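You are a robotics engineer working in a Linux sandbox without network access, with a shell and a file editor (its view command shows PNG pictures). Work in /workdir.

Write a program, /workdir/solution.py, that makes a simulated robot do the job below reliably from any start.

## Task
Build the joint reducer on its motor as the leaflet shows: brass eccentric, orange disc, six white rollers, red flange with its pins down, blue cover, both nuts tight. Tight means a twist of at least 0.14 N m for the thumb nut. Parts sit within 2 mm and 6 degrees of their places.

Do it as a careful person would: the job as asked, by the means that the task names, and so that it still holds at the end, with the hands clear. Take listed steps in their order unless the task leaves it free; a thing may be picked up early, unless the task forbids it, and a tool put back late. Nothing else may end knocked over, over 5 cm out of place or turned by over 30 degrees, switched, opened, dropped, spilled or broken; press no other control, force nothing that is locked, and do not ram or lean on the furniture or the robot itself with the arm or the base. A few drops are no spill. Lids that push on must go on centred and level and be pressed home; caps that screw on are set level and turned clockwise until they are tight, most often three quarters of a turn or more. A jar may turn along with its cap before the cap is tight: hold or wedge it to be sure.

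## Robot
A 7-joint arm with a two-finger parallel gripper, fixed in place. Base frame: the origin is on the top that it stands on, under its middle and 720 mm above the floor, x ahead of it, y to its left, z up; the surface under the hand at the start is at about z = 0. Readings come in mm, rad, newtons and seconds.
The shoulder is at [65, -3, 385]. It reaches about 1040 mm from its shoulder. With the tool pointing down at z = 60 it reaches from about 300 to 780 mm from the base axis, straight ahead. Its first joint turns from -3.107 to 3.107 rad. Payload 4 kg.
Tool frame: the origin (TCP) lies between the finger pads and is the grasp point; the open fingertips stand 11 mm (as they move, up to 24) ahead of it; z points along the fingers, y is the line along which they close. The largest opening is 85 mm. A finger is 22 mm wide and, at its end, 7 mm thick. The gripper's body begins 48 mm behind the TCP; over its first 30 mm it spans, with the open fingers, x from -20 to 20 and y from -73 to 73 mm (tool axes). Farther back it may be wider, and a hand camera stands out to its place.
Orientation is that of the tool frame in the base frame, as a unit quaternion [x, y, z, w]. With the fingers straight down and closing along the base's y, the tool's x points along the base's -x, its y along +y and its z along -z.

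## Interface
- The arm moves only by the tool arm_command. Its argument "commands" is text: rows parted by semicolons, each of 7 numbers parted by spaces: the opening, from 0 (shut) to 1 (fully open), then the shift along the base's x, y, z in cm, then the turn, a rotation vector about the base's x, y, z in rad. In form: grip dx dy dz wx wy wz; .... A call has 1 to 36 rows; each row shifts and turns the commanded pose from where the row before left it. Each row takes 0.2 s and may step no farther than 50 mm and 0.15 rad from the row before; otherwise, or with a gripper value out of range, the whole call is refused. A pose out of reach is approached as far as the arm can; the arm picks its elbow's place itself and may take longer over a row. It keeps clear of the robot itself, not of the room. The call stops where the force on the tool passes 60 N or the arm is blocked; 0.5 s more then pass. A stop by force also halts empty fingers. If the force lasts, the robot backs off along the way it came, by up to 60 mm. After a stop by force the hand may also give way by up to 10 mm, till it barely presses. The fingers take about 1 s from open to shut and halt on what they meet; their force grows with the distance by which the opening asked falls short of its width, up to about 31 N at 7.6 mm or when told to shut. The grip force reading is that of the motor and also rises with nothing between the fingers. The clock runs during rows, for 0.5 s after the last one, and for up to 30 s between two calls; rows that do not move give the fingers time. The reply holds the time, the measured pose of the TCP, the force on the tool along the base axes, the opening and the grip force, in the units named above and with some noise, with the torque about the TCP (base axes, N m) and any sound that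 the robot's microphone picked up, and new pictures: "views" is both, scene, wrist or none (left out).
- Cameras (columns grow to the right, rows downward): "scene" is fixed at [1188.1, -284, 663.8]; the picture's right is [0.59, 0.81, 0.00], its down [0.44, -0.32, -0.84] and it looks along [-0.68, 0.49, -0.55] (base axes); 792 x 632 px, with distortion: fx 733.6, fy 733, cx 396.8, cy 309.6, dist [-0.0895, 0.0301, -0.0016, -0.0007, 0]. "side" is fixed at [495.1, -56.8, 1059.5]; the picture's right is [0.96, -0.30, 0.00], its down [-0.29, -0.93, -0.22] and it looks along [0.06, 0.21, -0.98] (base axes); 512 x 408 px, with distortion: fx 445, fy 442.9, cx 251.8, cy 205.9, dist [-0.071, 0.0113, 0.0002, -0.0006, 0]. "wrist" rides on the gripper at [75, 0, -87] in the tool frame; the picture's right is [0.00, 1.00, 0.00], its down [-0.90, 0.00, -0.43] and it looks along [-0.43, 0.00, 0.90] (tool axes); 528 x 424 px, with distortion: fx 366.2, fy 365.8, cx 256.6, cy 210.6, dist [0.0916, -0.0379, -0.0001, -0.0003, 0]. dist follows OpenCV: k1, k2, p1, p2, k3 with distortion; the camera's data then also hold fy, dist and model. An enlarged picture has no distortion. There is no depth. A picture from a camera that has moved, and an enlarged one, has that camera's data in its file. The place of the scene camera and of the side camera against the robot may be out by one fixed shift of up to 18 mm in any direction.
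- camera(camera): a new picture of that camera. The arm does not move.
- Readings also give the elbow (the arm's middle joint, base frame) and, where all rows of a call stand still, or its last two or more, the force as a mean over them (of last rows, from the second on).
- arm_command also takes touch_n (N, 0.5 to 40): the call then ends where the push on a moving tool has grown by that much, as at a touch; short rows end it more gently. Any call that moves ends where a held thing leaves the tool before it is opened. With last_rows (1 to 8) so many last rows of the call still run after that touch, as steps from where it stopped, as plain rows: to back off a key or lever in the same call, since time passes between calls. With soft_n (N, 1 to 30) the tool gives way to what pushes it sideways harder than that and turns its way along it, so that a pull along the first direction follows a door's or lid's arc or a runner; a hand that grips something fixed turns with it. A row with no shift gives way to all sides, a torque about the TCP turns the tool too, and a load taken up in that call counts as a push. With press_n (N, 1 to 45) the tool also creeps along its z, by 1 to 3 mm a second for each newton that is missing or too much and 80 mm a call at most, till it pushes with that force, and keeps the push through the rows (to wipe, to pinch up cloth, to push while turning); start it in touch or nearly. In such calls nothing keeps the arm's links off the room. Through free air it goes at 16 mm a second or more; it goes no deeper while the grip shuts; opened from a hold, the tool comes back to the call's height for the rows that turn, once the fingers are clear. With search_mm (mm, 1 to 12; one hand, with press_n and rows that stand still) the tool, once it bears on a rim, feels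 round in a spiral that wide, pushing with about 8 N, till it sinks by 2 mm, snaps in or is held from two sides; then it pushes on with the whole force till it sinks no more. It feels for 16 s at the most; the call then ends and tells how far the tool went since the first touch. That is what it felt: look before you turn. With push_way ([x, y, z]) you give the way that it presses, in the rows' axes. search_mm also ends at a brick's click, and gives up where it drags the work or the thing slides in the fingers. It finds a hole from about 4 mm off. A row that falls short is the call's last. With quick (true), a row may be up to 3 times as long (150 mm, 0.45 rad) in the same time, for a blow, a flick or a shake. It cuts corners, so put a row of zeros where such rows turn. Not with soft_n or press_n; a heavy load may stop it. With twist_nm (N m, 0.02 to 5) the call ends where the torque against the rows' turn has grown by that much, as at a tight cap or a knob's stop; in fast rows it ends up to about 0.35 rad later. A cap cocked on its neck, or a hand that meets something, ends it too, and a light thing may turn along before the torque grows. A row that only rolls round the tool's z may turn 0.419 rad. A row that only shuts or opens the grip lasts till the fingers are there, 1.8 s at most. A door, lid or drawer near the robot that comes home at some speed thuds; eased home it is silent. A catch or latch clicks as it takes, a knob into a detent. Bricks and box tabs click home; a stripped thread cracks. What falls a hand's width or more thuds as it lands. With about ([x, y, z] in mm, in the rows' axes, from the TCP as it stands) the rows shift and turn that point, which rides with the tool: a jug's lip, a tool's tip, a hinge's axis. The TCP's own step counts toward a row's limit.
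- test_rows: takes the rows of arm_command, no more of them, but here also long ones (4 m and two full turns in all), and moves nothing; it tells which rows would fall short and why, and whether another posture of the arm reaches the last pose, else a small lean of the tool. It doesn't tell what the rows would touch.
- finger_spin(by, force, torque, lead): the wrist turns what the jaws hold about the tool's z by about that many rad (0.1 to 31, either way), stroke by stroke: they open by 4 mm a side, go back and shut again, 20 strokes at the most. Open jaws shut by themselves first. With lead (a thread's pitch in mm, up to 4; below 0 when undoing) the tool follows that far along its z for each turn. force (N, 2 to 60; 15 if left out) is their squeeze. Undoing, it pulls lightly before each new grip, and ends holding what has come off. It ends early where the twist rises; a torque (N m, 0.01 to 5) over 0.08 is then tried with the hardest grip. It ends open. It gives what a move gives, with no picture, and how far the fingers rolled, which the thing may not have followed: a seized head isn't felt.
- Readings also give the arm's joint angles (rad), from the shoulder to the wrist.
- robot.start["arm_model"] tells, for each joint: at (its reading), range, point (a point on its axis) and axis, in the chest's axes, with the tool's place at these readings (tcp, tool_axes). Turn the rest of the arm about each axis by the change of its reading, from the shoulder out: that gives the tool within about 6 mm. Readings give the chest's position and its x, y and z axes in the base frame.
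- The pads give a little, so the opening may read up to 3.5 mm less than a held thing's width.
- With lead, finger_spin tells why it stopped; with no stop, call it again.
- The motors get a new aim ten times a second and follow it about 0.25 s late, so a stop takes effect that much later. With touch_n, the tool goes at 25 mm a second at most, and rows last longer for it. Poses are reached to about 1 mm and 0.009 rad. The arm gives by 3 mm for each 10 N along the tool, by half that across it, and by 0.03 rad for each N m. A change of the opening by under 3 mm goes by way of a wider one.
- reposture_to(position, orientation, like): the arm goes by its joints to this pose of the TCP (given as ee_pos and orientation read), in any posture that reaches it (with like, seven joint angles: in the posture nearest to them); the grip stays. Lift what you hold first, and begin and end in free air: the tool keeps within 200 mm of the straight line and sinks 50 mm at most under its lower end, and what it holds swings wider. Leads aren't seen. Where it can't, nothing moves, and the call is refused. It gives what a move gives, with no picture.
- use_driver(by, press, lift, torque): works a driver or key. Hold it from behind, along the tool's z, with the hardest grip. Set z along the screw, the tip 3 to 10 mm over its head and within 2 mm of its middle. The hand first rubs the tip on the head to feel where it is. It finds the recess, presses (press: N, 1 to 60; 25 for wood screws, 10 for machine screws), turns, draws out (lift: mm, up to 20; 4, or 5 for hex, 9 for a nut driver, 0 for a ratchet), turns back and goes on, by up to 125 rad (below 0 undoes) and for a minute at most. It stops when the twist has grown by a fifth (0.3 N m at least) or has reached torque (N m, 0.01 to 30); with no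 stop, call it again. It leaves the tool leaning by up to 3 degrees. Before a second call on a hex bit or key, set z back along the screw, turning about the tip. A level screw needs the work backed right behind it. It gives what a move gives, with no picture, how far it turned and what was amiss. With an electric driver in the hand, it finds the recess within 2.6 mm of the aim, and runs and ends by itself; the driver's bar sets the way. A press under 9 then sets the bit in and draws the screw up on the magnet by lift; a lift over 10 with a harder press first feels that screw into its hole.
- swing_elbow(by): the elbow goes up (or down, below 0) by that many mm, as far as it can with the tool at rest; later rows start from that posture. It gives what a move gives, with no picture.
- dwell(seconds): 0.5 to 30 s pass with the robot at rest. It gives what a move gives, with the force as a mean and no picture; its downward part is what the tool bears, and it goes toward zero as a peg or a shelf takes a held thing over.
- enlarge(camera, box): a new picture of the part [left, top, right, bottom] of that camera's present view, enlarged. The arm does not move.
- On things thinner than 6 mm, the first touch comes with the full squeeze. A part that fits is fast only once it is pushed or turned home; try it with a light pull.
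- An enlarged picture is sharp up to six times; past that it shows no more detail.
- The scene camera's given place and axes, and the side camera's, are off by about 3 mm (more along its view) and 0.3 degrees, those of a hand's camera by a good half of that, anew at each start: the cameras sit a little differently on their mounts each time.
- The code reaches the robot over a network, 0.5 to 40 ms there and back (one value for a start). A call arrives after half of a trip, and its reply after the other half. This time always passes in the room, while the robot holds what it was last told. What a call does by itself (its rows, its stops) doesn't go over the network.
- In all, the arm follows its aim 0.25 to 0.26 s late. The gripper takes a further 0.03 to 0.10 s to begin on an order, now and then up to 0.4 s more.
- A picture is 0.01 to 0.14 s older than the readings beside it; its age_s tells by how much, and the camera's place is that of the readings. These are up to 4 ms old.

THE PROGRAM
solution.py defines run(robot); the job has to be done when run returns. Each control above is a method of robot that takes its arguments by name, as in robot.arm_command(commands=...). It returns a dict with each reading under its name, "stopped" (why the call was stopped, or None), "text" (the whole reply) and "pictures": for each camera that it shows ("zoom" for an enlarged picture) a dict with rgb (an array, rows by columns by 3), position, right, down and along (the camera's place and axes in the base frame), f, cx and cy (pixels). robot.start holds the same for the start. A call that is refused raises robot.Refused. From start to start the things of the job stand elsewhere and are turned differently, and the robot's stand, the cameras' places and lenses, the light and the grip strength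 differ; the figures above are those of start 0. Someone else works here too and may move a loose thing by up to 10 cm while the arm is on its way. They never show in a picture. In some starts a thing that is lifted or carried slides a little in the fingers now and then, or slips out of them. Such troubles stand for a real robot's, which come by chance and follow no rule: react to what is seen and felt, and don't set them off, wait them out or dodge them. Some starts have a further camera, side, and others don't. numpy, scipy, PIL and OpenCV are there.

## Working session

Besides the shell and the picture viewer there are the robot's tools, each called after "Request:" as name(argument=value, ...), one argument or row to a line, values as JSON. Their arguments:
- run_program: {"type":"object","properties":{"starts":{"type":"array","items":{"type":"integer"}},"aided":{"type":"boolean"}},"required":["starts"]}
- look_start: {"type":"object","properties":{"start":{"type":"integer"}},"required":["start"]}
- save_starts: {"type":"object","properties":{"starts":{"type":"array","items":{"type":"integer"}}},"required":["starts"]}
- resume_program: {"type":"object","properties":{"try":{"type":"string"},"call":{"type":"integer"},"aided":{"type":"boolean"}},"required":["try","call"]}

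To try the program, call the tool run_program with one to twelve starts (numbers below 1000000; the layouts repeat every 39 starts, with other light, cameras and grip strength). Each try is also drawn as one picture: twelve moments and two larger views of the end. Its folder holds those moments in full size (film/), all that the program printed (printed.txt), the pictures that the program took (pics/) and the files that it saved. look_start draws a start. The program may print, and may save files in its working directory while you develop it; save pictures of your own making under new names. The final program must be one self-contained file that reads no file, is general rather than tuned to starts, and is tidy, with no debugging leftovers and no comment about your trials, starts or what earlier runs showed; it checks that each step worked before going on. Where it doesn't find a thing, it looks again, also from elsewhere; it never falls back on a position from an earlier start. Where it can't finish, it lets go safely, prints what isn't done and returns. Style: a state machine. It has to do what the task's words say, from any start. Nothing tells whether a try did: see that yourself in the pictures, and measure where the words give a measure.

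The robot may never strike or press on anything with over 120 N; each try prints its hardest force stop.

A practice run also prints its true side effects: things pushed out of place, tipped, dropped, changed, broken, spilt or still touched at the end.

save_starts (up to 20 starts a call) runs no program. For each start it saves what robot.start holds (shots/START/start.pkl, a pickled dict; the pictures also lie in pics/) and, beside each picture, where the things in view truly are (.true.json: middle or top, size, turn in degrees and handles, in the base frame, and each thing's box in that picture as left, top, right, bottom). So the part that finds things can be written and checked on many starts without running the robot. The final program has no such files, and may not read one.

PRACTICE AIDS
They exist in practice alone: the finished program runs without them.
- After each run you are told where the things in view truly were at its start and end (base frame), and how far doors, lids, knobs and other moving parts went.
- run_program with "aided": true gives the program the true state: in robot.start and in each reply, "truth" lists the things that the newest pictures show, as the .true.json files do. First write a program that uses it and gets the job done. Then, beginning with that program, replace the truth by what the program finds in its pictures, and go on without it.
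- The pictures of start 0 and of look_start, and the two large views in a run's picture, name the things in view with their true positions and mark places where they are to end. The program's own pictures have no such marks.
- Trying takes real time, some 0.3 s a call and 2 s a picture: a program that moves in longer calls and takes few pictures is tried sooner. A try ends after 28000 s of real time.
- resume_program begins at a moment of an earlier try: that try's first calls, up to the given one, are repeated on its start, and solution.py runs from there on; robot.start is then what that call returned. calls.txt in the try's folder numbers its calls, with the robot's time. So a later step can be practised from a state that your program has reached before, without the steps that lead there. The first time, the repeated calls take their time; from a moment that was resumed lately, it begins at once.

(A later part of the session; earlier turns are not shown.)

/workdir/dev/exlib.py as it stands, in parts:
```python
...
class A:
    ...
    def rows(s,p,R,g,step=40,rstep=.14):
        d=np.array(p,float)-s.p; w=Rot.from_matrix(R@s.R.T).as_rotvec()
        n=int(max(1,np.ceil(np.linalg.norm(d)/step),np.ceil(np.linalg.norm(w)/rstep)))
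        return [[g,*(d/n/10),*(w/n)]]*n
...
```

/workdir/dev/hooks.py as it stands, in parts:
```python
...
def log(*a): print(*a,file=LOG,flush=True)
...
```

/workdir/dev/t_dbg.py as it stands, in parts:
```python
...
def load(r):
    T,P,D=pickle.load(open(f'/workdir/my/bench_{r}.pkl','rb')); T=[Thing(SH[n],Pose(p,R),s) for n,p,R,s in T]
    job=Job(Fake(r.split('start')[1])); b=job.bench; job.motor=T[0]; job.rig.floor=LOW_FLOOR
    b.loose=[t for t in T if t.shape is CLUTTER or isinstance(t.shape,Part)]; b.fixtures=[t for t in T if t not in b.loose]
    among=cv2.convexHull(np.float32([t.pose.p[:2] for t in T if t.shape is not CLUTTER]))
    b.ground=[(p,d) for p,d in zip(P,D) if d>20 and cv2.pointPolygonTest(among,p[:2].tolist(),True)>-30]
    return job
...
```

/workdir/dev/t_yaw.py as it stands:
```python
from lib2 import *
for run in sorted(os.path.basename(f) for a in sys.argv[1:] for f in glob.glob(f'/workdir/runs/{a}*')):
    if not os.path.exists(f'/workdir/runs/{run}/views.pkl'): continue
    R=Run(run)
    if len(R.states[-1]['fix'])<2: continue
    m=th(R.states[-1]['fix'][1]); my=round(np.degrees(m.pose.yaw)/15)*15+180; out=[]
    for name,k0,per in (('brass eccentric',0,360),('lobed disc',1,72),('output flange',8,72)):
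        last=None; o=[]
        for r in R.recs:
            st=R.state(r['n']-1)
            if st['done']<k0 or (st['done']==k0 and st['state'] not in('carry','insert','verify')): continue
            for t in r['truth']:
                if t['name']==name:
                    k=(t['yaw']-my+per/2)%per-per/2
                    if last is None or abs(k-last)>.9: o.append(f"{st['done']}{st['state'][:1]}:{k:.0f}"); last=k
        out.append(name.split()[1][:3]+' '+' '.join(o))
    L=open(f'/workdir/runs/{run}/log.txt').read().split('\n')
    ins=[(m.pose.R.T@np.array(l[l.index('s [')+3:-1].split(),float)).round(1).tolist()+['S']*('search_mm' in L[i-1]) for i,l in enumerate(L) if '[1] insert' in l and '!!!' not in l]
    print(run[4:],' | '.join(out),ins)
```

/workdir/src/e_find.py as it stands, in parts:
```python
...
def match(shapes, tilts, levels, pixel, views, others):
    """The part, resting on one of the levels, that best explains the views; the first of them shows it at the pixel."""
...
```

```bash
cd /workdir && cat dev/tl.py; cat > dev/t_tr.py <<'EOF'
import sys,pickle,numpy as np,re
from scipy.spatial.transform import Rotation as Ro
np.set_printoptions(precision=1,suppress=True,linewidth=200)
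for run in sys.argv[1:]:
    T=pickle.load(open(f'/workdir/runs/{run}/trace.pkl','rb')); L=open(f'/workdir/runs/{run}/log.txt').read().split('\n')
    print(run)
    for l in L:
        if l.startswith('   shaft'): print(l)
        m=re.match(r'(\d+)-(\d+) \[\d+\] trim',l)
        if m:
            a,b=int(m[1]),int(m[2]); rows=[t for t in T if a<t[0]<=b][-5:-1]
            R0=Ro.from_quat(rows[0][2])
            for t in rows: print('   ',t[0],np.array(t[1]),np.degrees((Ro.from_quat(t[2])*R0.inv()).as_rotvec()),'w',t[4])
EOF
python3 dev/t_tr.py 029_start354 029_start373 029_start353; cd dev; OMP_NUM_THREADS=1 python3 t_yaw.py 029
```

```text
import sys,re,glob
# tl.py RUN FROM TO : compact timeline
run,a,b=sys.argv[1],int(sys.argv[2]),int(sys.argv[3]); out=[]; pend=[]
for l in open(glob.glob(f'/workdir/runs/{run[:3]}_start{run[4:]}')[0]+'/log.txt'):
    l=l.rstrip(); m=re.match(r'(\d+)-(\d+) \[(\d+)\] (\w+) (\d+)s ?(.*)',l)
    if not m:
        w=l.split()
        if w[0] in('stock','ident','FORCED','verify','shaft','UNTWIST') or ('held' in w[0] and '-v' in sys.argv): pend.append(re.sub(r' d \[.*?\]| clut\[.*?\]' if '-v' not in sys.argv else 'zzz','',re.sub(r'\s+',' ',l)).replace('[ ','[').replace('truetilt ','T')[:130].strip())
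        continue
    if a<=int(m[1])<=b and m[4] not in('recover',) and not (m[4]=='choose' and not pend):
        out.append(f"{m[1]} {m[4]}{'('+m[5]+'s)' if int(m[5])>9 else ''} {re.sub(r'\s+',' ',m[6].replace('!!! Trouble:','!'))[:60] if m[4]!='survey' else ''} {' | '.join(pend)}".strip())
    pend=[]
print('\n'.join(out))
029_start354
   shaft 378 7.4 true 8.1
    381 [527.  255.5 105.9] [0. 0. 0.] w 22.9
    382 [527.1 255.7 106.2] [0. 0. 0.] w 17.1
    383 [527.6 255.4 106.7] [ 0.  -0.2 -7.3] w 16.1
    384 [527.4 255.4 108.1] [ 0.  -0.  -7.3] w 23.0
   shaft 388 6.9 true 6.1
    395 [527.6 255.3 106. ] [0. 0. 0.] w 23.0
    396 [527.7 255.3 106.3] [-0.  -0.3  0.1] w 17.4
    397 [527.8 254.6 106.8] [ 0.2 -0.4 -6.7] w 16.0
    398 [527.3 254.3 108.3] [ 0.1 -0.2 -6.7] w 23.3
   shaft 402 5.2 true 6.1
    409 [527.5 255.8 105.9] [0. 0. 0.] w 24.0
    410 [527.4 255.8 106.2] [0. 0. 0.] w 17.3
    411 [527.6 255.3 106.3] [ 0.1  0.1 -4.7] w 17.3
    412 [527.6 255.  107.9] [-0.   0.2 -5. ] w 22.6
   shaft 416 3.4 true 5.1
    420 [527.8 255.1 106. ] [0. 0. 0.] w 22.6
    421 [527.9 255.2 106.2] [0. 0. 0.] w 17.3
    422 [527.9 254.9 106.5] [-0.2 -0.  -3.4] w 16.7
    423 [527.6 254.5 108.1] [-0.1  0.1 -3.4] w 22.4
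   shaft 427 2.9 true 3.1
    432 [527.3 255.6 106.1] [0. 0. 0.] w 22.6
    433 [527.4 255.5 106.9] [-0.   0.2  0. ] w 16.4
    434 [527.4 255.4 107. ] [-0.1 -0.1 -2.9] w 15.9
    435 [527.5 255.2 107.7] [-0.   0.2 -3. ] w 22.3
   shaft 439 0.6 true 0.1
029_start373
   shaft 392 4.0 true 4.0
    395 [678.5 205.4 106. ] [0. 0. 0.] w 23.7
    396 [678.  204.9 107. ] [0. 0. 0.] w 15.6
    397 [678.3 204.6 107.4] [ 0.1 -0.2 -3.5] w 16.6
    398 [678.6 204.7 107.5] [ 0.1 -0.2 -3.5] w 23.0
   shaft 402 3.4 true 4.0
    405 [678.4 205.8 105.8] [0. 0. 0.] w 23.0
    406 [678.2 205.3 108. ] [-0.  -0.3  0. ] w 14.4
    407 [678.5 204.9 107.9] [-0.2 -0.1 -3. ] w 14.4
    408 [678.4 204.7 107.9] [-0.3  0.  -3.2] w 23.2
   shaft 412 4.0 true 4.0
    421 [678.1 205.1 105.8] [0. 0. 0.] w 23.2
    422 [678.  205.2 106.7] [-0.4  0.4  0. ] w 16.2
    423 [678.  204.7 106.8] [-0.2  0.1 -4. ] w 15.9
    424 [677.9 204.7 107.6] [-0.2  0.1 -4. ] w 23.2
   shaft 428 2.9 true 3.0
    432 [678.6 205.3 105.8] [0. 0. 0.] w 23.2
    433 [678.  204.3 106.5] [0. 0. 0.] w 16.5
    434 [678.1 204.1 106.6] [-0.1  0.1 -3. ] w 16.0
    435 [678.1 204.2 107.7] [-0.1  0.1 -3. ] w 23.7
   shaft 439 0.0 true -0.0
029_start353
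   shaft 306 4.6 true 4.8
    312 [527.9 255.8 106. ] [0. 0. 0.] w 22.7
    313 [527.6 255.6 106.3] [-0.1 -0.2 -0. ] w 17.3
    314 [527.7 255.4 106.5] [-0.1 -0.2 -4.2] w 17.0
    315 [527.5 255.1 107.4] [-0.1 -0.2 -4.3] w 22.9
   shaft 319 1.1 true 0.8
start353 ecc 0c:0 1v:5 8c:1 | dis 1c:0 | fla 8c:0 [[-0.1, -0.1, 0.8]]
start354 ecc 0c:0 1v:8 8c:6 8c:5 8c:3 8c:0 | dis 1c:0 8c:-1 8v:0 | fla 8c:2 8c:1 [[-0.2, -0.2, 0.6]]
start356 ecc 0c:0 0v:1 1v:3 8c:2 | dis 1c:0 | fla 8c:0 [[-0.2, -0.2, 0.2]]
start360 ecc 0c:-11 0v:-9 1v:1 | dis 1c:0 8v:-2 | fla 8c:-5 [[-0.1, 0.1, -0.2, 'S']]
start362 ecc 0c:0 | dis 1c:0 | fla 8c:0 [[-0.7, -0.1, -1.6]]
start363 ecc 0c:0 1v:1 | dis 1c:0 | fla 8c:0 [[-0.3, 0.3, 0.4]]
start373 ecc 0c:0 1v:3 2v:4 8c:3 8c:0 | dis 1c:0 | fla 8c:0 [[-0.6, 0.0, 0.7]]
start377 ecc 0c:-1 1v:1 | dis 1c:0 | fla 8c:0 [[-0.4, 0.2, 0.2]]
```

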